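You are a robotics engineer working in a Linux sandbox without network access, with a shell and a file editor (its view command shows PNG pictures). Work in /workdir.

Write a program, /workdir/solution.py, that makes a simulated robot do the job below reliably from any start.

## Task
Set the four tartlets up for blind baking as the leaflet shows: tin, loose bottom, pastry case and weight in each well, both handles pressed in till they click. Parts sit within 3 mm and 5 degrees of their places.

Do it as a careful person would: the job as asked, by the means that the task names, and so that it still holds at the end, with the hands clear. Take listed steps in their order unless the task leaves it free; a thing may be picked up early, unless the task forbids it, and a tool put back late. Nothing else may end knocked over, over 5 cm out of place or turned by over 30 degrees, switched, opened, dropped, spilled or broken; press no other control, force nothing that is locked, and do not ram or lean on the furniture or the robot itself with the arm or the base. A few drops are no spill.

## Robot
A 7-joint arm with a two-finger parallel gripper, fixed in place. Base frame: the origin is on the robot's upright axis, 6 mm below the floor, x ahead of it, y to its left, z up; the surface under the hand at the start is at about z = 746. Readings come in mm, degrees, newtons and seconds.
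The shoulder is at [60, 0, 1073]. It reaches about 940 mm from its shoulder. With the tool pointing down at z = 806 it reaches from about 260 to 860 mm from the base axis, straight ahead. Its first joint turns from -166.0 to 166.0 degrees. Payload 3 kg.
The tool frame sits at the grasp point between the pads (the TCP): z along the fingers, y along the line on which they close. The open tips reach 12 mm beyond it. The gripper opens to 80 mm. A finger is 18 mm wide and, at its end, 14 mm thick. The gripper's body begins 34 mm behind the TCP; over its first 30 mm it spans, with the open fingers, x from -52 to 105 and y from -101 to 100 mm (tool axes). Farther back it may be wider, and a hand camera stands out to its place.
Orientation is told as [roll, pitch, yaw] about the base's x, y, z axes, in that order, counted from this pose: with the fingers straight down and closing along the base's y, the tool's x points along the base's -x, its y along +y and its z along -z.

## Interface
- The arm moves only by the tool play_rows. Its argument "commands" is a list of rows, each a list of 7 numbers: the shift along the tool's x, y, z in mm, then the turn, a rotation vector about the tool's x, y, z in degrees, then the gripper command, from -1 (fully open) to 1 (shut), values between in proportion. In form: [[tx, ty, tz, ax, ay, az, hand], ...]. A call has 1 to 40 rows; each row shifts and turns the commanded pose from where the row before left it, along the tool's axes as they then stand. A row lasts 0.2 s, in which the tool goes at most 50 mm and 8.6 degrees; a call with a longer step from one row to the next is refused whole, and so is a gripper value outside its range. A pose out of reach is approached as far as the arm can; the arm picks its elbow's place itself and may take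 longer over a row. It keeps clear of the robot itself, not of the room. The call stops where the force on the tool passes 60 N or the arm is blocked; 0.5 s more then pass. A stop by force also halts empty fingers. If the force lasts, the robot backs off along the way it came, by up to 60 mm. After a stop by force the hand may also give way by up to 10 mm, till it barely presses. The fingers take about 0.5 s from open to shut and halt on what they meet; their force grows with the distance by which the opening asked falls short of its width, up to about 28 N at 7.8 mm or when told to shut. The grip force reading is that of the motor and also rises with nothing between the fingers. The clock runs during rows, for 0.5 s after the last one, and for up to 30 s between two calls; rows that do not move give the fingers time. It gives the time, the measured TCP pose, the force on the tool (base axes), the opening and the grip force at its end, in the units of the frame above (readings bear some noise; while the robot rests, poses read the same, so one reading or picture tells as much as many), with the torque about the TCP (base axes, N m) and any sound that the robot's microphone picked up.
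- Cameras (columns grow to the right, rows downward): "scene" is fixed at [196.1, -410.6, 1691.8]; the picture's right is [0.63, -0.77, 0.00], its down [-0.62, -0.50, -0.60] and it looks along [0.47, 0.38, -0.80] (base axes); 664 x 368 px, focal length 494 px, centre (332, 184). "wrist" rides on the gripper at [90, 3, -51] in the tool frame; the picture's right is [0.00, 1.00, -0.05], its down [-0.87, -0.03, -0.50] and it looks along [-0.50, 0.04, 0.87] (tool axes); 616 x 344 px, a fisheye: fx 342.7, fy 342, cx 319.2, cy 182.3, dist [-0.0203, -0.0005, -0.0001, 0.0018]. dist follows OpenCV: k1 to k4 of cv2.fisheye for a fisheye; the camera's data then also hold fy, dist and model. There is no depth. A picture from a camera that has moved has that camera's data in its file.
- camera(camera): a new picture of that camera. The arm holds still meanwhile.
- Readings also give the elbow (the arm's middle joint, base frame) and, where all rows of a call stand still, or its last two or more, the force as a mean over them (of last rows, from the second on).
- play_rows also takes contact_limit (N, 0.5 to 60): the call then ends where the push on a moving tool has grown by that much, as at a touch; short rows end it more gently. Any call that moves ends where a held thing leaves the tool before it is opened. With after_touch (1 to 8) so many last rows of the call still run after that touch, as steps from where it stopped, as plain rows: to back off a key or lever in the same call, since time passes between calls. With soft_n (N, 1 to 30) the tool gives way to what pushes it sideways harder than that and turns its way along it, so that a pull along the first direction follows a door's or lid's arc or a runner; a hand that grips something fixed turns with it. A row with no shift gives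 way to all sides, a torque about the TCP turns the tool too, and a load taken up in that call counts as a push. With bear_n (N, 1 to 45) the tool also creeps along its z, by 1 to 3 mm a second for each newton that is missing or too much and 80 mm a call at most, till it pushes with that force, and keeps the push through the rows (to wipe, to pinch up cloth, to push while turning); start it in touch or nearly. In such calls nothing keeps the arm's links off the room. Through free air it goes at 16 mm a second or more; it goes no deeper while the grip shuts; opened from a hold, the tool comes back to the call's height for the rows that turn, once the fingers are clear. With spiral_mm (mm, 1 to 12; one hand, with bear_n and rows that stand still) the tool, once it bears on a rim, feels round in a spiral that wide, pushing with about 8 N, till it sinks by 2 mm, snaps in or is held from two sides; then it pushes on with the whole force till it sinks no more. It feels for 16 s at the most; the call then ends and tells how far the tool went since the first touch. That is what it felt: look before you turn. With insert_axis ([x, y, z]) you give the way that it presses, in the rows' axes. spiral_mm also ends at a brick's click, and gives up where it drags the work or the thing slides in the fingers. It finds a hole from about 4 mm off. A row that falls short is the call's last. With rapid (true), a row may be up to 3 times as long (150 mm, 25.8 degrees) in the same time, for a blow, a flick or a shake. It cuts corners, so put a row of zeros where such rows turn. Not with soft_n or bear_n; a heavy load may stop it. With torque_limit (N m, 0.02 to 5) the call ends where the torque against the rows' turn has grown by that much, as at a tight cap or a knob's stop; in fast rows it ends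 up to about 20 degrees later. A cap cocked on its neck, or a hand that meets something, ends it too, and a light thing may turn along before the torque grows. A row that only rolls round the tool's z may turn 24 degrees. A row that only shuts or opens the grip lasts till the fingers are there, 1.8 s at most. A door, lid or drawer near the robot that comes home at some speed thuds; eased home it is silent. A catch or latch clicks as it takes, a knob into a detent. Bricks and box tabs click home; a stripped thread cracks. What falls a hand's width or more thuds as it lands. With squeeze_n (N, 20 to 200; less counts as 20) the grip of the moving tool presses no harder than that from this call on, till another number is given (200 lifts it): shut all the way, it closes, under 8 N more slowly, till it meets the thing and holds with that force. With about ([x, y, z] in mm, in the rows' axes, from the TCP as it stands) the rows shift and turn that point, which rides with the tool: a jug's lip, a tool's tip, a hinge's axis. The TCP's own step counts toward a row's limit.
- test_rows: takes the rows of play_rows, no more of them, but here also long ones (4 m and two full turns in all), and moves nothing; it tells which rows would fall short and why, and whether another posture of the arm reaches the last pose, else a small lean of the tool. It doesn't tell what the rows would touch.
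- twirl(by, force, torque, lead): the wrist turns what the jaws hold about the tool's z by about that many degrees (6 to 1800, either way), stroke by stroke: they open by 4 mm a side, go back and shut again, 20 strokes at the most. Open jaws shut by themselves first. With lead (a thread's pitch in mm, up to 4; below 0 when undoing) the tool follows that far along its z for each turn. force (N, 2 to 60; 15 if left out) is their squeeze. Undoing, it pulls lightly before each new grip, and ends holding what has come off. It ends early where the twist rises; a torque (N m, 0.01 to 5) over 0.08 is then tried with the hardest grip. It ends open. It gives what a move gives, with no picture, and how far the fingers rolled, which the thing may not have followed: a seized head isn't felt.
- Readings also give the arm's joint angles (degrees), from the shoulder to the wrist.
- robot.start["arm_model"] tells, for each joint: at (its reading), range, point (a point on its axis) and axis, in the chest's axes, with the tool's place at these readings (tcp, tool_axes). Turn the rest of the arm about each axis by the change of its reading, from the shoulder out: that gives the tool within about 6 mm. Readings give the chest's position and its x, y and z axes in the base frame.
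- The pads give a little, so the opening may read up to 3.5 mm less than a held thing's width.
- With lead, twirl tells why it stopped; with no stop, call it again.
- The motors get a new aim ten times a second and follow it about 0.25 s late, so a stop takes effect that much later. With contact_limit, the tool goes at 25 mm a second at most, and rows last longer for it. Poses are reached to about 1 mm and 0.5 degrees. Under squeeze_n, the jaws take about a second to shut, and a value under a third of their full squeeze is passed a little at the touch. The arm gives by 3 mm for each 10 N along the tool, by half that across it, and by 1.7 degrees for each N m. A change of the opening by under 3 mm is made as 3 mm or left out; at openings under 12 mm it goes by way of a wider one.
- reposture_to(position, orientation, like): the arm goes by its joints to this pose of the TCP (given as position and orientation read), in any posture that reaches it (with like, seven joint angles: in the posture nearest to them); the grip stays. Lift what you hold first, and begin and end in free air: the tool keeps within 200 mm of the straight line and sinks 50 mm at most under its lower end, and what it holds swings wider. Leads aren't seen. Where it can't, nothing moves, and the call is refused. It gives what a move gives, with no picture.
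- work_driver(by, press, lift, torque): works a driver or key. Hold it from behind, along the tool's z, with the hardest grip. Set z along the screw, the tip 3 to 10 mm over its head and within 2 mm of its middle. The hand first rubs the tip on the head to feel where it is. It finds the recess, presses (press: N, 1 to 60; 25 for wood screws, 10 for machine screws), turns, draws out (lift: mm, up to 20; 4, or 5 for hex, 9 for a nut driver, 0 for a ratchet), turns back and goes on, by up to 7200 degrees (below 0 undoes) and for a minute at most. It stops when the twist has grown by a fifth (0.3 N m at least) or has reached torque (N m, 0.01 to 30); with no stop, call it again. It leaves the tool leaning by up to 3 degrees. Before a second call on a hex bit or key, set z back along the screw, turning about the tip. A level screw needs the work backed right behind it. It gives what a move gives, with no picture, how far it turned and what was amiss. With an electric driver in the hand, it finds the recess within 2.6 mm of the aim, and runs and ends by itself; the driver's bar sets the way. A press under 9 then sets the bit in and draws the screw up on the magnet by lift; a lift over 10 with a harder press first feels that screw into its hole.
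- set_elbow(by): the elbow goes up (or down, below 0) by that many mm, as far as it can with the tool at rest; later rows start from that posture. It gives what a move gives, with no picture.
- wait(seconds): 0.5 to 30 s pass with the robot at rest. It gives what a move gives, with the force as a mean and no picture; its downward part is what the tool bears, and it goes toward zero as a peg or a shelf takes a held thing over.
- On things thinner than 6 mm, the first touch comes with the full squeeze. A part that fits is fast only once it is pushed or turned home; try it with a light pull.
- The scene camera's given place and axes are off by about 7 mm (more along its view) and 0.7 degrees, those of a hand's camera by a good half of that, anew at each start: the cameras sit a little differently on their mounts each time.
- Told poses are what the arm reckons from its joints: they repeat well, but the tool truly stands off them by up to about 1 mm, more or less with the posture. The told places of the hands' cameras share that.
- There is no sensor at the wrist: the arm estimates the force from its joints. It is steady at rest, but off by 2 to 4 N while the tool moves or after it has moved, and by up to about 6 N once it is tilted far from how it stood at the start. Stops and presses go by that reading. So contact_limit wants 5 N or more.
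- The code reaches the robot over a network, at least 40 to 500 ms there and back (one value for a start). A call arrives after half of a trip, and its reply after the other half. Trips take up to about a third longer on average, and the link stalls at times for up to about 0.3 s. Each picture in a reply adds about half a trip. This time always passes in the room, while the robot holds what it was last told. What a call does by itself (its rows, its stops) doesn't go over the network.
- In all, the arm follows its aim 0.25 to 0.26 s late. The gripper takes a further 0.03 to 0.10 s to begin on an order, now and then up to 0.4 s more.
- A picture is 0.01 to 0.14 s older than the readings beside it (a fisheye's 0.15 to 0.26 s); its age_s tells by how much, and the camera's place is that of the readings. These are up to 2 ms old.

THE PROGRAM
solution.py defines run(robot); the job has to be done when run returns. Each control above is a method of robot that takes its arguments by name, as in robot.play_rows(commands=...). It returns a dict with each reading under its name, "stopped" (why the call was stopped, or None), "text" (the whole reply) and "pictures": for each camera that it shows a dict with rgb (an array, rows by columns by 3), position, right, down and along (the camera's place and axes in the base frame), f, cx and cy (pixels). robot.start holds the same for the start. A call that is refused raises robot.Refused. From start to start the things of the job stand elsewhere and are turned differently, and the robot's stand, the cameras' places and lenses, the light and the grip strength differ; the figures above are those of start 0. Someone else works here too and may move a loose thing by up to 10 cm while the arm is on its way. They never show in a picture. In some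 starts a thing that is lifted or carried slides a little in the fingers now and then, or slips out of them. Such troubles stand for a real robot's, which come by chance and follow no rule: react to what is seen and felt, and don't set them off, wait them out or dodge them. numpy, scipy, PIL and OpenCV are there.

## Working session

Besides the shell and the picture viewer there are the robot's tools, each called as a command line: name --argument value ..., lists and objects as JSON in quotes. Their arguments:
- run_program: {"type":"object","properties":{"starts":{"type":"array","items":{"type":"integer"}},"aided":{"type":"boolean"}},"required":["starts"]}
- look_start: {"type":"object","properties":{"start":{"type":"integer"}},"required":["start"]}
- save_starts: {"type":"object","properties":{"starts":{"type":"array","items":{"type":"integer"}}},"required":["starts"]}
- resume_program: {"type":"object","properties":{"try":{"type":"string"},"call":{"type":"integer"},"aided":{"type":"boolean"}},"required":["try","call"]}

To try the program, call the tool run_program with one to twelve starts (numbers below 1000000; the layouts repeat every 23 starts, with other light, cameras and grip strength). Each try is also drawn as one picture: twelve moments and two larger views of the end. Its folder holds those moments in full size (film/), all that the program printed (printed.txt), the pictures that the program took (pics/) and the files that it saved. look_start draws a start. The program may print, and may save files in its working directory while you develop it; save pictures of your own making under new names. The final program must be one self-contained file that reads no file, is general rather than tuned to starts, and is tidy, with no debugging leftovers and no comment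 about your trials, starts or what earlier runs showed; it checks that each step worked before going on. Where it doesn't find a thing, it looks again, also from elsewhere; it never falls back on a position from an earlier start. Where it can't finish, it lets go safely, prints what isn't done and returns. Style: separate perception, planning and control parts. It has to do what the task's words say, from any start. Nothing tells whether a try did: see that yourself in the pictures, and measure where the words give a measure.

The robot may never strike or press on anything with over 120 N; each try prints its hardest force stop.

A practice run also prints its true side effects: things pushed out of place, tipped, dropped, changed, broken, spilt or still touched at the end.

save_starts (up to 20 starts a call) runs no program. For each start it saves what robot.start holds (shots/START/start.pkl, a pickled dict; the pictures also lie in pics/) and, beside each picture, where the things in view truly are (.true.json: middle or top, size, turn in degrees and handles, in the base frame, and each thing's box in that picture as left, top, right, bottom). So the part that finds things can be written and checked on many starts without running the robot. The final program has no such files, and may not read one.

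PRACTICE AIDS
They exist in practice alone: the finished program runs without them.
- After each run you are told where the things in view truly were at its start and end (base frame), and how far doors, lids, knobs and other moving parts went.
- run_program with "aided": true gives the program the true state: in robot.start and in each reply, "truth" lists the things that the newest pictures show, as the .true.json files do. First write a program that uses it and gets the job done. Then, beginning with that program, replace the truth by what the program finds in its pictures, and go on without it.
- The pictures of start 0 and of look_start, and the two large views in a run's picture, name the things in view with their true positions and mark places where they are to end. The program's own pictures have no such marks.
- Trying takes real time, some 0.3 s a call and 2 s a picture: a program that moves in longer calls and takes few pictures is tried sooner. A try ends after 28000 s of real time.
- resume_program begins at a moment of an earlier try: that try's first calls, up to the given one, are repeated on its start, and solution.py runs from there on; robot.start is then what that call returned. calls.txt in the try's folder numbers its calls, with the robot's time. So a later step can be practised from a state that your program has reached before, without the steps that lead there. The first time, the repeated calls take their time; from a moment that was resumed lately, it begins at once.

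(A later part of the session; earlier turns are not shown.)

```bash
cd /workdir && cat src/k_job.py
```

```text
# ======================================================================================================
# The job
# ======================================================================================================

class Bench:
    """Knows where everything is, and sends the camera round to keep that knowledge fresh.

    Load is the part in the fingers. Strangers are parts that were glimpsed where none should be, and doubts are
    points at which something unforeseen has happened.
    """

    ROUGH_TABLE_HEIGHT, SURVEY_HEIGHT, FINGER_REACH = 746.0, 1215.0, 12.5
    WHOLE_AREA = (-330, -520), (220, 520)

    def __init__(self, arm, arm_model):
        self.arm, self.arm_model = arm, arm_model
        self.tray = self.finder = self.load = self.grip = None
        self.parts, self.strangers, self.doubts, self.pedestals, self.clutter = [], [], [], [], np.zeros((0, 3))
        self.seated, self.clicked = set(), set()

    # ---- what is known

    def others(self, part):
        return [other for other in self.parts if other is not part]

    def lying_on(self, part):
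        return [other for other in self.parts if other is not self.load and other.middle[2] > part.middle[2] - 9
                and other.pose[2, 3] > part.pose[2, 3] + 0.5 and level_distance(other.middle, part.middle) < 30]

    def seating(self):
        """The slots that are filled, each with its part. A part counts only if those under it are in place too.

        A seat leaves little play, so a part that has been seen in it counts until it is clearly out.
        """
        def play(part):
            return (4.5, 10) if part in self.seated or part.kind.family == "handle" else (2.5, 4)

        filled = {}
        for slot in self.tray.slots:
            under = [other for other in self.tray.slots if other.place == slot.place and other.kind.seat < slot.kind.seat]
            if all(other in filled for other in under):
                filled.update((slot, part) for part in self.others(self.load)
                              if part.kind is slot.kind and part.is_at(self.tray.seat(slot), *play(part)))
        self.seated = set(filled.values())
        return filled

    def loose(self):
        seated = self.seating().values()
        return [part for part in self.parts if part not in seated]

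    def open_slots(self):
        filled = self.seating()
        return [slot for slot in self.tray.slots if slot not in filled]

    def unpressed(self):
        return [part for part in self.seating().values() if part.kind.family == "handle" and part not in self.clicked]

    def missing(self):
        """The kinds of which fewer parts are known than the tray takes."""
        return [kind for kind in KINDS
                if sum(slot.kind is kind for slot in self.tray.slots) > sum(part.kind is kind for part in self.parts)]

    def area_round(self, point, reach):
        place = apply(inverse(self.tray.board), point)[:2]
        return place - reach, place + reach

    def planner(self, without=None):
        return Planner(Room(self.arm_model, self.tray, self.clutter, self.pedestals, self.others(without) + self.strangers))

    # ---- going and looking

    def follow_load(self):
        self.load.pose = self.arm.pose @ inverse(self.grip.pose)

    def travel(self, target):
        """Goes to a pose by a clear way."""
        boxes = []
        if self.load:
            cloud = apply(inverse(self.grip.pose), self.load.kind.shape.cloud)
            boxes.append((cloud.min(0), cloud.max(0)))
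        else:
            self.arm.raise_elbow(self.arm_model.elbow(self.arm.pose))
        path = self.planner(self.load).room.route(self.arm.pose, target, max(self.arm.opening, self.arm.width), boxes)
        if path is None:
            raise Setback("there is no clear way")
        if not self.arm.follow(path):
            raise Setback("the arm was stopped on its way")

    def look_at(self, target, offset, twists=(0, -45, 45, -90, 90)):
        """A list with a new view of a point from about an offset, or an empty one if there is no room for it."""
        tool = self.planner().viewpoint(self.arm.camera, target, offset, self.arm.pose, self.arm.opening, twists)
        if tool is None:
            return []
        self.travel(tool)
        return [self.arm.look()]

    def look_round(self, point, height):
        target = np.array([*point[:2], self.tray.board[2, 3] + 10])
        offsets = height * np.array([(-0.1, -0.45, 1), (-0.5, 0, 1), (-0.1, 0.45, 1)])
        return [view for offset in offsets for view in self.look_at(target, offset)]

    def look_from_above(self, frame, sights):
        """Views from high over everything; a sight is the camera's place and its target's, as x and y of a frame."""
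        views = []
        for eye, target in sights:
            eye, target = apply(frame, [*eye, 0]), apply(frame, [*target, 0])
            eye[2], target[2] = self.SURVEY_HEIGHT, self.ROUGH_TABLE_HEIGHT
            while self.arm_model.posture(tool := aimed(self.arm.camera, eye, target))[1] > 1 and eye[0] > 300:
                eye[:2] *= 0.97
            if tool[2, 3] > self.arm.pose[2, 3] + 5:
                self.arm.move(shifted(self.arm.pose, (tool[2, 3] - self.arm.pose[2, 3]) * Z))
            self.arm.move(tool)
            if self.arm.winding > 30:
                self.arm.unwind()
            views.append(self.arm.look())
        return views

    def scan_board(self, height):
        targets = [(-130, 290), (60, 320), (50, 190), (-150, 0), (50, -190), (60, -320), (-130, -290)]
        return [view for target in targets
                for view in self.look_at(apply(self.tray.board, [*target, 0]), (-50, 0, height), (0, -30, 30))]

    def fingertips_over(self, point, twists, part=None):
        """Brings the shut fingers close over a point; gives the tool's pose at which they would touch it."""
        planner, axes = self.planner(part), self.tray.pose[:3, :3]
        tool = min((pose_of(point + self.FINGER_REACH * Z, axes @ turn(twist * Z) @ FINGERS_DOWN) for twist in twists),
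                   key=lambda pose: planner.stance_cost(pose, 0) + gap_between(pose, self.arm.pose)[1] / 400)
        self.arm.opening = 0.0
        self.travel(shifted(tool, 35 * Z))
        self.arm.settle(shifted(tool, 10 * Z))
        return tool

    def feel_tray_height(self):
        tool = self.fingertips_over(apply(self.tray.pose, [0, 90, 0]), (90, 60))
        if self.arm.lower(shifted(tool, -12 * Z), 1) < 1.5:
            raise Setback("the tray wasn't felt")
        height = self.arm.pose[2, 3] - self.FINGER_REACH
        self.arm.move(shifted(self.arm.pose, 40 * Z))
        self.arm.opening = 80.0
        return height

    # ---- finding things

    def find_tray(self):
        side, views = np.copysign(1, self.arm.pose[1, 3]), []
        for eye, target in ((520, 680), (450, 560), (560, 800)):
            row = self.look_from_above(np.eye(4), [((eye, y), (target, y)) for y in side * np.linspace(400, -400, 5)])
            tray, side, views = Tray.find(row, self.ROUGH_TABLE_HEIGHT - TABLE_TOP), -side, views + row
            if tray.support > Tray.LEAST_SUPPORT:
                return tray, views
        raise Setback("the tray wasn't found")

    def survey(self):
        """Finds the tray, calibrates the camera on it, and finds the parts and whatever else stands about."""
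        side = np.copysign(1, self.arm.pose[1, 3])
        views = self.look_from_above(np.eye(4), [((300, y), (340, y)) for y in side * np.linspace(480, -480, 6)])
        tray, row = self.find_tray()
        views += row + self.look_from_above(tray.board, np.array([
            [(-40, 400), (60, 480)], [(-110, 300), (-300, 300)], [(-110, 0), (-300, 0)],
            [(-110, -300), (-300, -300)], [(-40, -400), (60, -480)]]) * [1, side])
        self.tray, self.clutter = tray, find_clutter(tray, views, [])
        for twist, offset in ((0, (10, 0, 240)), (-75, (-30, 110, 210)), (-75, (-55, 190, 170)),
                              (0, (-115, 0, 180)), (90, (0, -200, 165)), (90, (0, -40, 235))):
            views += self.look_at(tray.pose[:3, 3], offset, (twist, 0.7 * twist))
        nearest = Finder.best_views(views, tray.pose[:3, 3], 9)
        tray.calibrate(nearest)
        tray.calibrate(nearest, self.feel_tray_height())
        for view in views:
            view.free = view.clear_of_fingers()
        self.finder = Finder(tray, views)
        views += self.scan_board(270)
        self.add_found(views)
        self.clutter = find_clutter(tray, views, self.parts)

    def add_found(self, views, point=None):
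        """Looks for the missing parts, first for those that lie in a usual way.

        Near a given point, a part may have fallen onto another. Without one, the whole board is searched.
        """
        everywhere = point is None
        area = self.WHOLE_AREA if everywhere else self.area_round(point, 150)
        for any_way, least in ((False, Finder.FAIR_SUPPORT), (True, Finder.LEAST_SUPPORT)):
            kinds, least = self.missing(), least if everywhere else Finder.GOOD_SUPPORT
            known = [part for part in self.parts if any(part.kind.family == kind.family for kind in kinds)
                     or (everywhere and not self.tray.is_under(part.middle))]
            for part in self.finder.find(views, kinds, area, known, any_way) if kinds and views else ():
                if part.kind in self.missing() and part.support > least:
                    self.parts.append(part)
                    if part.kind.family == "bottom" and abs(self.finder.depth(part) + PEDESTAL_HEIGHT) < 3:
                        self.pedestals.append(part.pose[:3, 3])
        self.strangers = [stranger for stranger in self.strangers
                          if all(level_distance(stranger.middle, part.middle) > 20 for part in self.parts)]

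    def search(self, point):
        """Looks for the missing parts, first near a point and then all over the board."""
        views = self.look_round(point, 260)
        self.add_found(views, point)
        if self.missing():
            self.recount(views)

    def recount(self, views=()):
        views = [*views, *self.scan_board(300)]
        self.update(self.loose(), views)
        self.add_found(views)
        self.strangers = []

    # ---- checking things

    def confirm(self, part, views):
        """Updates a part's pose from new views; tells whether it was still there."""
        seen = self.finder.refit(part, views, self.others(part))
        if seen:
            part.pose, part.support = part.nearest_like(seen.pose), seen.support
        return bool(seen)

    def update(self, parts, views):
        """Updates parts from the top of each stack down to the first one in place; forgets those that have gone."""
        gone = []
        for part in sorted(parts, key=lambda part: len(self.lying_on(part))):
            cover, showing = self.lying_on(part), Finder.best_views(views, part.middle, 3)
            if showing and set(cover) <= set(self.loose()) and not self.confirm(part, showing) and not cover:
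                gone.append(part)
        self.parts = [part for part in self.parts if part not in gone]

    def shift_tray(self, pose):
        for part in self.others(self.load):
            if self.tray.is_under(part.middle):
                part.pose = pose @ inverse(self.tray.pose) @ part.pose
        self.tray.pose = pose

    def track_tray(self, views):
        """Follows a small shift of the tray; tells whether it is still there."""
        pose, support = fit_pose(self.tray.shape, self.tray.pose, views, Tray.SLIDING, (4, 2, 1.5), self.parts)
        if support > Tray.LEAST_SUPPORT:
            self.shift_tray(pose)
        return support > Tray.LEAST_SUPPORT

    def review(self, point, reach=45):
        """Looks at what lies round a point from several sides, and for whatever has gone.

        A missing part may lie on a seated one and hide it, so the seated ones are then left as they are known.
        """
        views = self.look_round(point, 140 + 0.7 * reach)
        if views and self.tray.is_under(point) and not self.track_tray(views):
            self.shift_tray(self.find_tray()[0].pose)
        parts = self.loose() if self.missing() else [part for part in self.parts if part not in self.clicked]
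        self.update([part for part in parts if level_distance(part.middle, point) < reach], views)
        if self.missing():
            self.search(point)

    def note_strangers(self, view, point):
        """Notes parts beside a point that somebody may have moved there."""
        kinds = {part.kind for part in self.others(self.load)
                 if 30 < level_distance(part.middle, point) < 190 and not self.tray.is_under(part.middle)}
        known = self.parts + self.strangers
        self.strangers += [thing for thing in self.finder.find([view], kinds, self.area_round(point, 90), known)
                           if thing.support > Finder.GOOD_SUPPORT and not self.tray.is_under(thing.middle)
                           and all(level_distance(thing.middle, other.middle) > 30 for other in known)]

    def see_load(self, view):
        """Updates the grip from a view of the load; tells whether that still sits much as it did."""
        self.follow_load()
        load, squeeze = self.load, self.arm.width / self.grip.width if self.load.kind.family == "case" else 1.0
        seen = self.finder.in_hand(load, view, min(squeeze, 1.0))
        if not seen:
            raise Setback(f"the {load.kind.name} has shifted in the fingers")
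        steady = seen.is_at(load.pose, 4, 8)
        load.pose = load.nearest_like(seen.pose)
        self.grip = self.grip._replace(pose=inverse(load.pose) @ self.arm.pose)
        return steady

    def trouble(self, point, reason):
        self.doubts.append(point)
        return Setback(reason)


class Job:
    """Works through the leaflet's steps."""

    STEPS = ["tin", "bottom", "case", "weight", "handle"]
    MOST_TRIES = 14
    CARRY_HEIGHT, PASTRY_SQUEEZES = 33.0, (3.2, 3.2, 4.0, 4.8)
    GUIDING_PRESS, HARDEST_PRESS = 11.0, 50.0

    def __init__(self, robot):
        self.arm = Arm(robot)
        self.bench = Bench(self.arm, ArmModel(robot.start))
        self.parked, self.failures, self.failed_picks = collections.Counter(), collections.Counter(), []

    def run(self):
        """Goes on until a last look finds everything in place, or until many tries in a row have led nowhere."""
        bench = self.bench
        bench.survey()
        fewest, tries = len(self.undone()), 0
        while tries < self.MOST_TRIES:
            try:
                self.recover()
                if tries in (6, 10):
                    bench.recount()
                if not self.undone():
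                    bench.review(bench.tray.pose[:3, 3], 110)
                    if not self.undone():
                        return
                self.advance()
            except Setback as setback:
                print(f"Trying again: {setback}.")
< truncated lines 309-321 >
...ily for slot in slots), key=self.STEPS.index, default="handle")
        strays = [part for part in bench.loose() if bench.tray.is_under(part.cloud, -6).any()]
        due = [part for part in bench.loose() if part.kind.family == family]
        if strays:
            part = max(strays, key=lambda part: part.cloud[:, 2].max() - 3 * self.failures[part])
        elif family == "handle" and bench.unpressed():
            return self.press_in(bench.unpressed()[0])
        elif due:
            # Square parts go first, as their grip needs more room.
            part = min(due, key=lambda part: (self.failures[part], not self.parked[part], part.kind.form != "square",
                                              level_distance(part.middle, bench.tray.pose[:3, 3])))
        else:
            return bench.recount()
        slots = [slot for slot in slots if slot.kind is part.kind and slot.kind.family == family]
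        under = [slot for slot in slots if level_distance(bench.tray.seat(slot)[:3, 3], part.middle) < 10]
        self.failures[part] += 1
        if family == "bottom" and under:
            remedy = self.tamp if self.failures[part] % 2 else self.push_up
            remedy(part, under[0])
        elif family in ("tin", "case") and self.failures[part] > 1 and bench.arm_model.spare_reach(part.middle) < 30:
            self.draw_near(part)
        else:
            self.transfer(part, slots)
            self.failures[part] -= 1

    # ---- choosing how

    def seat_goals(self, part, slots):
        seats = [self.bench.tray.seat(slot) for slot in slots]
        return [(seat @ symmetry, level_distance(seat[:3, 3], part.middle) / 100)
                for seat in seats for symmetry in part.kind.turns(15)]

    def parking_goals(self, part):
        """Where a part may wait. A handle has to lie so that it can be taken by a leg and stood up."""
        bench, planner = self.bench, self.bench.planner(part)
        free = [top for top in bench.pedestals if all(level_distance(top, other.middle) > 40 for other in bench.others(part))]
        goals = planner.parking_goals(part.kind, free)
        if part.kind.family != "handle":
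            return goals
        seats = self.seat_goals(part, [slot for slot in bench.open_slots() if slot.kind is part.kind])
        onward = [planner.plan(Thing(part.kind, goal), seats, True, self.arm.pose) for goal, _ in goals[::2]]
        return [(goal, cost + onward[k // 2].cost) for k, (goal, cost) in enumerate(goals) if onward[k // 2]]

    def plan(self, part, slots):
        """A plan that takes a part to a slot, or else to where that gets easier; and which of the two it does."""
        planner, start = self.bench.planner(part), self.arm.pose
        direct = slots and planner.plan(part, self.seat_goals(part, slots), True, start, self.failed_picks)
        patience = -40 if part.kind.family == "handle" and abs(part.pose[2, 1]) < 0.995 else 20 * self.parked[part]
        if direct and direct.cost < 15 + patience:
            return direct, True
        parking = planner.plan(part, self.parking_goals(part), False, start, self.failed_picks)
        if direct and (not parking or direct.cost < parking.cost + 10 + patience):
            return direct, True
        if not parking:
            raise self.bench.trouble(part.middle, f"there is no room to take the {part.kind.name}")
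        return parking, False

    # ---- moving parts

    def transfer(self, part, slots):
        plan, direct = self.approach(part, slots)
        self.take(part, plan)
        if direct:
            self.insert(part, slots)
        else:
            self.park(part)

    def approach(self, part, slots):
        """Brings the open hand over a part and checks that the part is where the plan takes it to be."""
        arm, bench, views = self.arm, self.bench, []
        for _ in range(3):
            (plan, direct), planned = self.plan(part, slots), part.pose
            arm.opening = plan.opening
            self.failed_picks.append(plan.pick)
            if part.pose[2, 2] < 0.998 and not views:
                twist = lean_and_twist(inverse(bench.tray.board) @ plan.pick)[1]
                views = bench.look_at(part.middle, (0, 0, 190), (twist, twist - 40, twist + 40))
            bench.travel(Planner.above(plan.pick, Planner.HOVER))
            self.failed_picks.pop()
            views.append(arm.look())
            if not bench.confirm(part, views):
                break
            strangers = len(bench.strangers)
            bench.note_strangers(views[-1], plan.pick[:3, 3])
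            if part.is_at(planned, 4, 6) and len(bench.strangers) == strangers:
                return plan._replace(pick=part.pose @ inverse(planned) @ plan.pick), direct
        raise bench.trouble(part.middle, f"the {part.kind.name} isn't where it was")

    def closings(self, part, width):
        """The openings to try for a grip. Pastry is only pinched lightly, and may turn if it is taken askew."""
        if part.kind.family != "case":
            return [max(0.0, width - 20)]
        slack = max(0.0, width - grips_for(part.kind, True)[0].width)
        return width - np.linspace(0, slack, int(slack / 3) + 1) - self.PASTRY_SQUEEZES[:self.failures[part]][-1]

    def take(self, part, plan):
        """Grips a part and lifts it. For low things the fingers feel for the ground."""
        arm, bench, width = self.arm, self.bench, plan.grip.width
        tips = apply(plan.pick, box_points(finger_boxes(width), 2))
        self.failed_picks.append(plan.pick)
        arm.settle(Planner.above(plan.pick, 25))
        if (tips[:, 2] - bench.tray.ground(tips)).min() < 1.7:
            arm.feel(Planner.above(plan.pick, 5))
            arm.lower(Planner.above(plan.pick, -4), 1)
        else:
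            arm.feel(plan.pick)
        arrived = arm.pose[2, 3] < plan.pick[2, 3] + 3.3
        if not (arrived and arm.grip(self.closings(part, width)) and -14 < arm.width - width < 6):
            arm.set_opening(plan.opening)
            raise bench.trouble(part.middle, f"the {part.kind.name} wasn't gripped")
        self.failed_picks.pop()
        pose = Thing(part.kind, plan.pick @ inverse(plan.grip.pose)).nearest_like(part.pose)
        held = inverse(arm.pose) @ pose
        held[1, 3] = (inverse(plan.pick) @ pose)[1, 3]
        bench.load, bench.grip = part, plan.grip._replace(pose=inverse(held))
        arm.move(self.carrying(arm.pose), 12)

    def carrying(self, tool):
        """A pose raised until the load would pass over whatever lies on the board."""
        lowest = Thing(self.bench.load.kind, tool @ inverse(self.bench.grip.pose)).cloud[:, 2].min()
        return Planner.above(tool, max(18.0, self.bench.tray.board[2, 3] + self.CARRY_HEIGHT - lowest))

    def check_hold(self):
        if not self.arm.holds():
            raise Setback(f"the {self.bench.load.kind.name} slipped out")

    def best_place(self, goals):
        """The best of some goals for the load as it is held, and the tool's pose for letting go there."""
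        bench = self.bench
        places = list(bench.planner(bench.load).places(bench.load.kind, bench.grip, goals))
        if not places:
            raise Setback(f"there is no room to put the {bench.load.kind.name} down")
        return min(places, key=lambda place: place[0] + gap_between(self.arm.pose, place[2])[1] / 200)[1:]

    def bring_over(self, goals):
        """Carries the load over the best of some goals and sees how it sits in the fingers; gives goal and view."""
        for _ in range(4):
            self.check_hold()
            goal, tool = self.best_place(goals)
            self.bench.travel(self.carrying(tool))
            self.check_hold()
            view = self.arm.look()
            if self.bench.see_load(view):
                return goal, view
        raise Setback(f"the {self.bench.load.kind.name} keeps sliding")

    def lower_onto(self, goal, tries, press=0.0):
        """Lowers the load onto a goal, if need be with a press; tells how much too high it ends."""
        _, tool = self.best_place([(self.bench.load.nearest_like(goal), 0)])
        self.arm.settle(Planner.above(tool, 16), 1.0)
        self.check_hold()
        if self.arm.lower(tool, tries) > 2.5 and press:
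            self.arm.press(press, tool[2, 3] + 2)
        return self.arm.pose[2, 3] - tool[2, 3]

    def insert(self, part, slots):
        """Lowers the load into a slot. If it catches, it is seen to again; a handle is then tried a little aside."""
        bench, clicks, is_handle = self.bench, self.arm.clicks, part.kind.family == "handle"
        for aside in (0, 2, -2, 0, 4, -4) if is_handle else (0, 0):
            before = bench.tray.pose
            goal, view = self.bring_over(self.seat_goals(part, slots))
            slots = [min(slots, key=lambda slot: level_distance(bench.tray.seat(slot)[:3, 3], goal[:3, 3]))]
            if not bench.track_tray([view]):
                raise bench.trouble(goal[:3, 3], "the tray isn't where it was")
            goal = bench.tray.pose @ inverse(before) @ goal
            if self.lower_onto(goal @ pose_of(aside * Y), *((1, self.GUIDING_PRESS) if is_handle else (4,))) < 2.5:
                if part.kind.family == "bottom":
                    self.arm.shed(bench.grip.width)
                self.let_go(goal)
                if part not in bench.seating().values():
                    bench.doubts = [part.middle]
                if self.arm.clicks > clicks:
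                    bench.clicked.add(part)
                return
            self.arm.move(self.carrying(self.arm.pose), 12)
        raise bench.trouble(goal[:3, 3], f"the {part.kind.name} doesn't go in")

    def park(self, part):
        bench = self.bench
        for _ in range(3):
            strangers = len(bench.strangers)
            goal, view = self.bring_over(self.parking_goals(part))
            bench.note_strangers(view, goal[:3, 3])
            if len(bench.strangers) == strangers:
                break
        self.lower_onto(goal, 1)
        self.let_go(goal)
        self.parked[part] += 1

    def let_go(self, goal):
        """Opens the fingers a little, draws them off, and checks that the part has stayed at its goal."""
        arm, bench, part = self.arm, self.bench, self.bench.load
        arm.set_opening(release_opening(bench.grip.width))
        bench.load, part.pose = None, goal
        if arm.pose[2, 2] > -0.6:
            arm.move(arm.pose @ pose_of(-30 * Z))
        arm.move(Planner.above(arm.pose, Planner.HOVER))
        if not bench.confirm(part, [arm.look()]):
            bench.doubts.append(part.middle)

    # ---- pulling and pressing

    def draw_near(self, part):
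        """Slides a tin or case that lies at the edge of the arm's reach a little closer."""
        arm, bench = self.arm, self.bench
        tool, inward = bench.planner(part).hook(part), bench.arm_model.inward(part.middle)
        if tool is None:
            raise bench.trouble(part.middle, f"the {part.kind.name} is out of reach")
        arm.opening = 0.0
        bench.travel(shifted(tool, Planner.HOVER * Z))
        arm.settle(shifted(tool, 12 * Z))
        arm.feel(tool)
        arm.feel(shifted(tool, 45 * inward), 10)
        arm.move(shifted(arm.pose, Planner.HOVER * Z))
        part.pose = shifted(part.pose, 40 * inward)
        bench.doubts.append(part.middle)
        self.failures[part] = 0

    def tamp(self, bottom, slot):
        """Rubs lightly on a loose bottom that has caught in its tin, so that it slides down flat."""
        arm, seat = self.arm, self.bench.tray.seat(slot)
        tool = self.bench.fingertips_over(seat[:3, 3] + 12 * Z, range(-90, 91, 30), bottom)
        twist = turn_vector(bottom.nearest_like(seat)[:3, :3] @ bottom.pose[:3, :3].T)[2]
        arm.lower(shifted(tool, -14 * Z), 2)
        shift = np.clip(seat[:3, 3] - bottom.middle, -2, 2) * [1, 1, 0] - 2 * Z
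        arm.move(pose_of(arm.pose[:3, 3] + shift, turn(np.clip(twist, -20, 20) * Z) @ arm.pose[:3, :3]))
        arm.move(shifted(arm.pose, 50 * Z))
        self.bench.doubts.append(bottom.middle)

    def push_up(self, bottom, slot):
        """Frees a loose bottom whose edge has caught in its tin's hole, by dipping the tin over a pedestal."""
        well, tin = next((other, part) for other, part in self.bench.seating().items() if other.place == slot.place)
        self.take(tin, self.approach(tin, [well])[0])
        bottom.pose = self.bench.tray.seat(slot)
        goal, _ = self.bring_over([(shifted(top, -7 * Z), cost) for top, cost in self.parking_goals(bottom)])
        self.lower_onto(goal, 1)
        self.arm.move(self.carrying(self.arm.pose), 4)
        self.insert(tin, [well])
        self.bench.doubts.append(bottom.middle)

    def press_in(self, handle):
        """Presses on the middle of a handle's bar until it clicks."""
        arm, clicks = self.arm, self.arm.clicks
        slot = next(slot for slot, part in self.bench.seating().items() if part is handle)
        top = apply(self.bench.tray.seat(slot), handle.kind.shape.cloud[:, 2].max() * Z)
        tool = self.bench.fingertips_over(top, (0, 90, -90), handle)
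        arm.lower(shifted(tool, -5 * Z), 1)
        arm.press(self.HARDEST_PRESS, tool[2, 3] - 3.5)
        arm.move(shifted(arm.pose, 70 * Z))
        if arm.clicks == clicks:
            raise self.bench.trouble(handle.middle, "the handle didn't click")
        self.bench.clicked.add(handle)

    # ---- getting out of trouble

    def free_hand(self):
        """Puts down what is still held, by feel if need be; forgets a part that has slipped out; and lifts the hand."""
        arm, bench, part = self.arm, self.bench, self.bench.load
        if part and arm.holds():
            with contextlib.suppress(Setback):
                self.park(part)
        if bench.load and arm.holds():
            arm.feel(shifted(arm.pose, (bench.tray.board[2, 3] + TABLE_TOP - arm.pose[2, 3]) * Z))
            self.let_go(arm.pose @ inverse(bench.grip.pose))
        elif bench.load:
            bench.follow_load()
            bench.parts.remove(part)
            bench.doubts.append(part.middle)
            bench.load = None
            arm.set_opening(release_opening(bench.grip.width))
        if arm.pose[2, 3] < bench.tray.board[2, 3] + 55:
            arm.feel(Planner.above(arm.pose, 35))

    def recover(self):
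        self.free_hand()
        if self.arm.winding > 85:
            self.withdraw()
            self.arm.unwind()
        while self.bench.doubts:
            self.bench.review(self.bench.doubts.pop())

    def withdraw(self):
        if self.bench.finder:
            self.free_hand()
            self.bench.travel(self.bench.planner().room.hub)


def run(robot):
    job = Job(robot)
    for stage in (job.run, job.withdraw):
        try:
            stage()
        except Setback as reason:
            print(f"Stopped: {reason}.")
    print("Not done: " + "; ".join(job.undone()) + "." if job.undone() else "Done.")
```

```bash
cd /workdir && cat src/a_head.py src/j_control.py && sed -n 305,325p src/k_job.py
```

```text
"""Sets four tartlets up for blind baking and presses the tray's two handles in.

The parts: geometry (poses and shapes), perception (pictures to poses), planning (grasps and paths
that are in reach and clear), control (the arm's moves) and the job (steps, checks and retries).
Lengths are in mm, angles in degrees, poses are 4 x 4 matrices in the base frame.
"""
import collections
import contextlib
import functools
import itertools
import re
from typing import NamedTuple

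import cv2
import numpy as np
from numpy.linalg import inv as inverse
from scipy import ndimage
from scipy.spatial.transform import Rotation


# ======================================================================================================
# Geometry
# ======================================================================================================

X, Y, Z = np.eye(3)
FINGERS_DOWN = np.diag([-1.0, 1.0, -1.0])


def turn(vector):
    """The rotation matrix of a rotation vector in degrees."""
    return cv2.Rodrigues(np.radians(np.asarray(vector, float)))[0]


def turn_vector(matrix):
    return Rotation.from_matrix(matrix).as_rotvec(degrees=True)


def pose_of(place=(0, 0, 0), axes=np.eye(3)):
    pose = np.eye(4)
    pose[:3, :3], pose[:3, 3] = axes, place
    return pose


def turned(vector):
    return pose_of(axes=turn(vector))


def apply(pose, points):
    return np.asarray(points, float) @ pose[:3, :3].T + pose[:3, 3]


def shifted(pose, by):
    return pose_of(pose[:3, 3] + by, pose[:3, :3])


def unit(vectors):
    return vectors / (np.linalg.norm(vectors, axis=-1, keepdims=True) + 1e-12)


def heading(vector):
    return np.degrees(np.arctan2(vector[1], vector[0]))


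def angle_between(a, b):
    return np.degrees(np.arccos(np.clip(unit(a) @ unit(b), -1, 1)))


def swing(a, b):
    """The rotation vector that turns one direction onto another by the shortest way."""
    return unit(np.cross(a, b)) * angle_between(a, b)


def level_distance(a, b):
    return np.linalg.norm(np.subtract(a, b)[..., :2], axis=-1)


def wrapped(angle, period=360.0):
    return (angle + period / 2) % period - period / 2


def gap_between(a, b):
    """The distance and the angle between two poses."""
    cosine = (np.trace(a[:3, :3].T @ b[:3, :3]) - 1) / 2
    return np.linalg.norm(a[:3, 3] - b[:3, 3]), np.degrees(np.arccos(np.clip(cosine, -1, 1)))


def poses_between(a, b, step, angle):
    """Evenly spaced poses after a, up to and including b."""
    distance, rotation = gap_between(a, b)
    count = int(max(1, np.ceil(distance / step), np.ceil(rotation / angle)))
    vector = turn_vector(a[:3, :3].T @ b[:3, :3])
    return [pose_of(a[:3, 3] + s * (b[:3, 3] - a[:3, 3]), a[:3, :3] @ turn(s * vector))
            for s in np.arange(1, count + 1) / count]


# ======================================================================================================
# Control
# ======================================================================================================

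class Setback(Exception):
    """A step didn't work out."""


class Arm:
    """Moves the robot. Every move is counted from the measured pose, so errors don't add up."""

    TOUCH = 7.0

    def __init__(self, robot):
        self.robot, self.reply, self.calibration = robot, robot.start, Calibration()
        self.opening, self.clicks = self.width, 0
        self.told_camera = inverse(self.pose) @ self.view(robot.start).told

    @property
    def pose(self):
        axes = Rotation.from_euler("xyz", self.reply["orientation"], degrees=True).as_matrix()
        return pose_of(self.reply["position"], axes @ FINGERS_DOWN)

    @property
    def width(self):
        return self.reply["grip_width"]

    @property
    def force(self):
        return np.array(self.reply["wrist_force"])

    @property
    def winding(self):
        """How far the upper arm is turned about itself."""
        return abs(self.reply["joint angles"][2])

    @property
    def camera(self):
        return self.told_camera @ self.calibration.mount

    def view(self, reply):
        return View(reply["pictures"]["wrist"], self.pose, self.width, self.calibration)

    def note(self, reply):
        self.reply = reply
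        self.clicks += bool(re.search(r"heard.*(snap|click)", reply["text"]))

    def look(self):
        """A new view. A picture is older than its readings, so the arm has to come to rest first."""
        self.note(self.robot.wait(seconds=0.5))
        return self.view(self.robot.camera(camera="wrist"))

    def play(self, poses, **options):
        hand = float(np.clip(1 - self.opening / 40, -1, 1))
        steps = [inverse(a) @ b for a, b in itertools.pairwise([self.pose, *poses])]
        rows = [[*step[:3, 3].tolist(), *turn_vector(step[:3, :3]).tolist(), hand] for step in steps]
        try:
            self.note(self.robot.play_rows(commands=rows, **options))
        except self.robot.Refused as refusal:
            raise Setback(f"a move was refused ({refusal})") from refusal

    def holds(self):
        """Whether something is between the fingers. A light grip hardly shows, so a low reading is taken again."""
        for _ in range(4):
            if self.reply["grasp_force"] > 0.45:
                return self.width > 3
            self.play([self.pose])
        return False

    def follow(self, poses, **options):
        """Goes through poses, one a row; tells whether it got to the end. A light grip may be reported lost in error."""
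        alarms = 0
        while poses:
            poses = [*poses_between(self.pose, poses[0], 48, 8.4), *poses[1:]]
            self.play(poses[:40], **options)
            alarm = re.search(r"row (\d+).*left the tool", self.reply["stopped"] or "")
            if self.reply["stopped"] and not (alarm and self.holds() and alarms < 10):
                return False
            poses, alarms = (poses[int(alarm[1]) - 1:], alarms + 1) if alarm else (poses[40:], alarms)
        return True

    def move(self, target, step=40):
        return self.follow(poses_between(self.pose, target, step, 8))

    def feel(self, target, step=40):
        """Moves slowly and stops at a touch."""
        self.follow(poses_between(self.pose, target, step, 8), contact_limit=self.TOUCH)

    def settle(self, target, within=1.3):
        """Moves to a near pose and corrects what is left over."""
        for _ in range(3):
            distance, angle = gap_between(self.pose, target)
            if distance > within or angle > 0.7 * within:
                self.feel(target)
        if max(gap_between(self.pose, target)) > 3:
            raise Setback("the hand fell short of a pose")

    def lower(self, target, tries=4):
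        """Feels its way down to a pose, going on from where slopes lead it; tells how much too high it ends."""
        for _ in range(tries):
            before = self.pose[2, 3]
            self.feel(target, 2.5)
            left = self.pose[2, 3] - target[2, 3]
            if left < 1.5 or before - self.pose[2, 3] < 0.3:
                break
            target = shifted(self.pose, -left * Z)
        return left

    def unwind(self):
        """Takes up the same pose with the elbow over the line from shoulder to wrist. The hand has to be in free air."""
        position, orientation, (*_, elbow, _, wrist, roll) = map(self.reply.get, ("position", "orientation", "joint angles"))
        like = [float(heading(position)), 20, 0, elbow, 0, wrist, roll]
        with contextlib.suppress(self.robot.Refused):
            self.note(self.robot.reposture_to(position=position, orientation=orientation, like=like))

    def raise_elbow(self, top):
        """Brings the elbow back to its highest place if it has strayed far from there."""
        if np.linalg.norm(top - self.reply["elbow"]) > 90:
            with contextlib.suppress(self.robot.Refused):
                self.note(self.robot.set_elbow(by=float(abs(top[2] - self.reply["elbow"][2]))))

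    def set_opening(self, opening):
        self.opening = opening
        self.play([self.pose])

    def grip(self, openings):
        """Closes to one opening after another until something is held. Jaws that overshoot get time to come back."""
        for opening in openings:
            self.set_opening(opening)
            if self.width < opening - 1:
                self.play([self.pose] * 3)
            if self.holds():
                return True
        return False

    def shed(self, width):
        """Lets a thin part drop. It may cling to a pad, so it is pinched and freed until the fingers meet nothing."""
        for _ in range(20):
            self.set_opening(release_opening(width))
            self.set_opening(width - 10)
            if self.width < width - 6:
                return
        raise Setback("a part clings to a finger")

    def press(self, most, lowest):
        """Presses down with a growing force, yielding sideways, until something clicks or a height is reached."""
        clicks, at_rest, stalls = self.clicks, self.force, 0
        for _ in range(30):
            push = self.force - at_rest
            stalls += push[2] > most
            if self.clicks > clicks or self.pose[2, 3] < lowest or stalls > 3:
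                break
            if not self.move(shifted(self.pose, [*np.clip(0.15 * push[:2], -1, 1), 0 if push[2] > most else -2])):
                break
                        return
                self.advance()
            except Setback as setback:
                print(f"Trying again: {setback}.")
            left = len(self.undone())
            fewest, tries = min(left, fewest), 0 if left < fewest else tries + 1

    def undone(self):
        if not self.bench.finder:
            return ["the whole job"]
        return ([f"{slot.kind.name} not in place" for slot in self.bench.open_slots()]
                + ["handle not clicked in" for _ in self.bench.unpressed()])

    def advance(self):
        """Clears away what lies askew on the tray, or else does the next thing that the leaflet asks for."""
        bench, slots = self.bench, self.bench.open_slots()
        family = min((slot.kind.family for slot in slots), key=self.STEPS.index, default="handle")
        strays = [part for part in bench.loose() if bench.tray.is_under(part.cloud, -6).any()]
        due = [part for part in bench.loose() if part.kind.family == family]
        if strays:
            part = max(strays, key=lambda part: part.cloud[:, 2].max() - 3 * self.failures[part])
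```

```bash
cd /workdir && cat dev/mk.sh && cat dev/shim.py && cp solution.py /tmp/sol_before.py && dev/mk.sh final && cmp solution.py /tmp/sol_before.py && md5sum solution.py && grep -n "open(\|pickle\|np.save\|np.load\|imwrite\|truth\|TODO\|debug" solution.py; python3 -m pyflakes solution.py 2>&1 | head
```

```text
#!/bin/bash
# mk.sh final | dev | survey [extra files]
cd /workdir; cat src/*.py > solution.py
[ "$1" = final ] && exit
cat dev/shim.py >> solution.py
[ "$1" = survey ] && echo "SURVEY_ONLY = True" >> solution.py || echo "SURVEY_ONLY = False" >> solution.py
shift; for f in "$@"; do cat $f >> solution.py; done
python3 -c "import ast;ast.parse(open('/workdir/solution.py').read())"


# ---------------- DEV SHIM ----------------
import pickle, time, contextlib, traceback, sys
np.set_printoptions(precision=1, suppress=True, linewidth=200)
_S = dict(job=None, pics=[], truth=[], states=[])
def _loc(p):
    j = _S['job']; return (inverse(j.bench.tray.board) @ p) if j and j.bench.tray else p
def _tool(p):
    p = _loc(p); l, t = lean_and_twist(p); return f"{p[:3,3]} lean {np.linalg.norm(l):.0f} tw {t:.0f}"
def _th(t):
    if t is None: return 'None'
    p = _loc(t.pose); return f"<{t.kind.name} {apply(p,t.kind.shape.middle)} tilt {angle_between(p[:3,2],Z):.1f} yaw {heading(p[:3,0]):.1f} s{t.support:.2f}>"
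def _tr(t):
    if t is None: return ''
    c = [x for x in _S['truth'] if t.kind.family == ('bottom' if 'bottom' in x['name'] else x['name'].split()[-1])]
    if not c: return ''
    x = min(c, key=lambda x: np.linalg.norm(t.middle - x['centre']))
    return f"ERR {t.middle - x['centre']} tilt {x['tilt']} dyaw {wrapped(heading(t.pose[:3,0]) - x['yaw'], t.kind.period or .01):.0f}"
def _wrap(cls, name, after=None, before=None):
    f = getattr(cls, name)
    def g(self, *a, **k):
        if before: before(self, *a, **k)
        r = f(self, *a, **k)
        if after: after(self, r, *a, **k)
        return r
    setattr(cls, name, g)
def _state(tag):
    b = _S['job'].bench
    if b.tray: _S['states'].append(dict(tag=tag, npic=len(_S['pics']), tray=(b.tray.pose, b.tray.forms), board=b.tray.board, grey=b.finder and b.finder.grey, mount=b.arm.calibration.mount.copy(), zoom=b.arm.calibration.zoom, clutter=b.clutter, ped=b.pedestals, parts=[(p.kind.name, p.pose, p.support) for p in b.parts], pose=b.arm.pose, camera=b.arm.camera))
def _view(self, v, reply):
    v.n = len(_S['pics']); _S['truth'] = reply.get('truth', [])
    p = dict(reply['pictures']['wrist']); p['rgb'] = cv2.imencode('.png', np.asarray(p['rgb']))[1]
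    _S['pics'].append((p, v.tool, v.opening, _S['truth'])); print('    pic', v.n)
def _follow(self, r, poses, **k):
    x = self.reply; d = gap_between(self.pose, poses[-1]); h = x['text'].partition('heard')[2].split('\n')[0]
    _S['truth'] = x.get('truth', _S['truth'])
    print(f"    t{x['t']:.0f} n{len(poses)} {_tool(self.pose)} e{d[0]:.1f}/{d[1]:.1f} F{x['wrist_force']} w{x['grip_width']} g{x['grasp_force']}", 'feel' if k else '', ('q' + str(np.int32(x['joint angles']).tolist()).replace(' ', '') + ' el%.0f' % np.linalg.norm(_S['job'].bench.arm_model.posture(self.pose)[0][0][1] - x['elbow'])) if len(poses) > 4 and not k else '', ('STOP ' + x['stopped'][11:60]) if x['stopped'] else '', 'HEARD' + h if h else '')
_wrap(Arm, 'view', _view); _wrap(Arm, 'play', _follow)
for _n in ('unwind', 'raise_elbow'):
    _wrap(Arm, _n, lambda s, r, *a, _n=_n: _S['r'] is s.reply or print('  ' + _n, 't%.0f' % s.reply['t'], np.int32(_S['r']['joint angles']).tolist(), np.int32(s.reply['joint angles']).tolist(), np.subtract(s.reply['position'], _S['r']['position']), s.reply['stopped']), lambda s, *a: _S.update(r=s.reply))
_wrap(Job, '__init__', lambda s, r, *a: _S.update(job=s))
def _sv(b, r):
    print('SURVEY', b.tray.pose[:3, 3], b.tray.support, b.arm.calibration.mount[:3, 3], b.arm.calibration.zoom, len(b.parts), len(b.clutter), 'cpu', time.process_time())
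    for p in b.parts: print('  ', _th(p))
    _state('survey')
    if SURVEY_ONLY: raise Setback('survey only')
_wrap(Bench, 'survey', _sv)
_wrap(Job, 'plan', lambda s, r, p, *a: print(f"  plan {'direct' if r[1] else 'PARK'} cost {r[0].cost:.1f} w{r[0].grip.width:.1f} o{r[0].opening:.0f} pick {_tool(r[0].pick)}"), lambda s, p, *a: (print('PART', _th(p)), _state('plan ' + p.kind.name)))
_wrap(Finder, 'refit', lambda s, r, t, v, o: print('  refit', [x.n for x in v], _th(t), '->', _th(r), _tr(r or t), '' if r else s.looks(t, v) * 10))
_wrap(Finder, 'in_hand', lambda s, r, t, v, *a: print('  inhand', v.n, _th(r), ((inverse(v.tool) @ r.pose @ inverse(t.pose) @ v.tool)[:3, 3], turn_vector((inverse(v.tool) @ r.pose @ inverse(t.pose) @ v.tool)[:3, :3])) if r else s.looks(t, [v]) * 10, _tr(r or t)))
_wrap(Finder, 'find', lambda s, r, v, k, *a: (len(v) > 1 or r) and print('  FIND' if len(v) > 1 else '  STRANGER', [x.n for x in v][:9], [x.name for x in k][:3], [_th(t) + _tr(t) for t in r] if len(r) < 6 else len(r)))
_wrap(Bench, 'track_tray', lambda s, r, v: print('  tray', r, _loc(s.tray.pose)[:2, 3], '%.1f' % heading(_loc(s.tray.pose)[:3, 0])))
_wrap(Bench, 'review', None, lambda s, p, *a: (print('REVIEW', apply(_loc(np.eye(4)), p), a), _state('review')))
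_wrap(Job, 'tamp', None, lambda s, p, *a: (print('TAMP', _th(p)), _state('tamp')))
_wrap(Job, 'press_in', None, lambda s, p, *a: (print('PRESS', _th(p)), _state('press')))
_run = run
def run(robot):
    _S['start'] = {k: v for k, v in robot.start.items() if k != 'pictures'}
    with open('out.txt', 'w') as f, contextlib.redirect_stdout(f):
        try: _run(robot)
        except Exception: print('CRASH', traceback.format_exc())
        _state('end')
    pickle.dump({k: _S[k] for k in ('pics', 'states', 'start')}, open('log.pkl', 'wb'))
    L = open('out.txt').read().splitlines()
    print(len(_S['pics']), 'pics cpu %.0f' % time.process_time(), [l[18:60] for l in L if l.startswith('Trying')][:5], [l for l in L if l][-1][:200])
db50498272dd8d90c08413a9c5c468a1  solution.py
python3.13: No module named pyflakes
```

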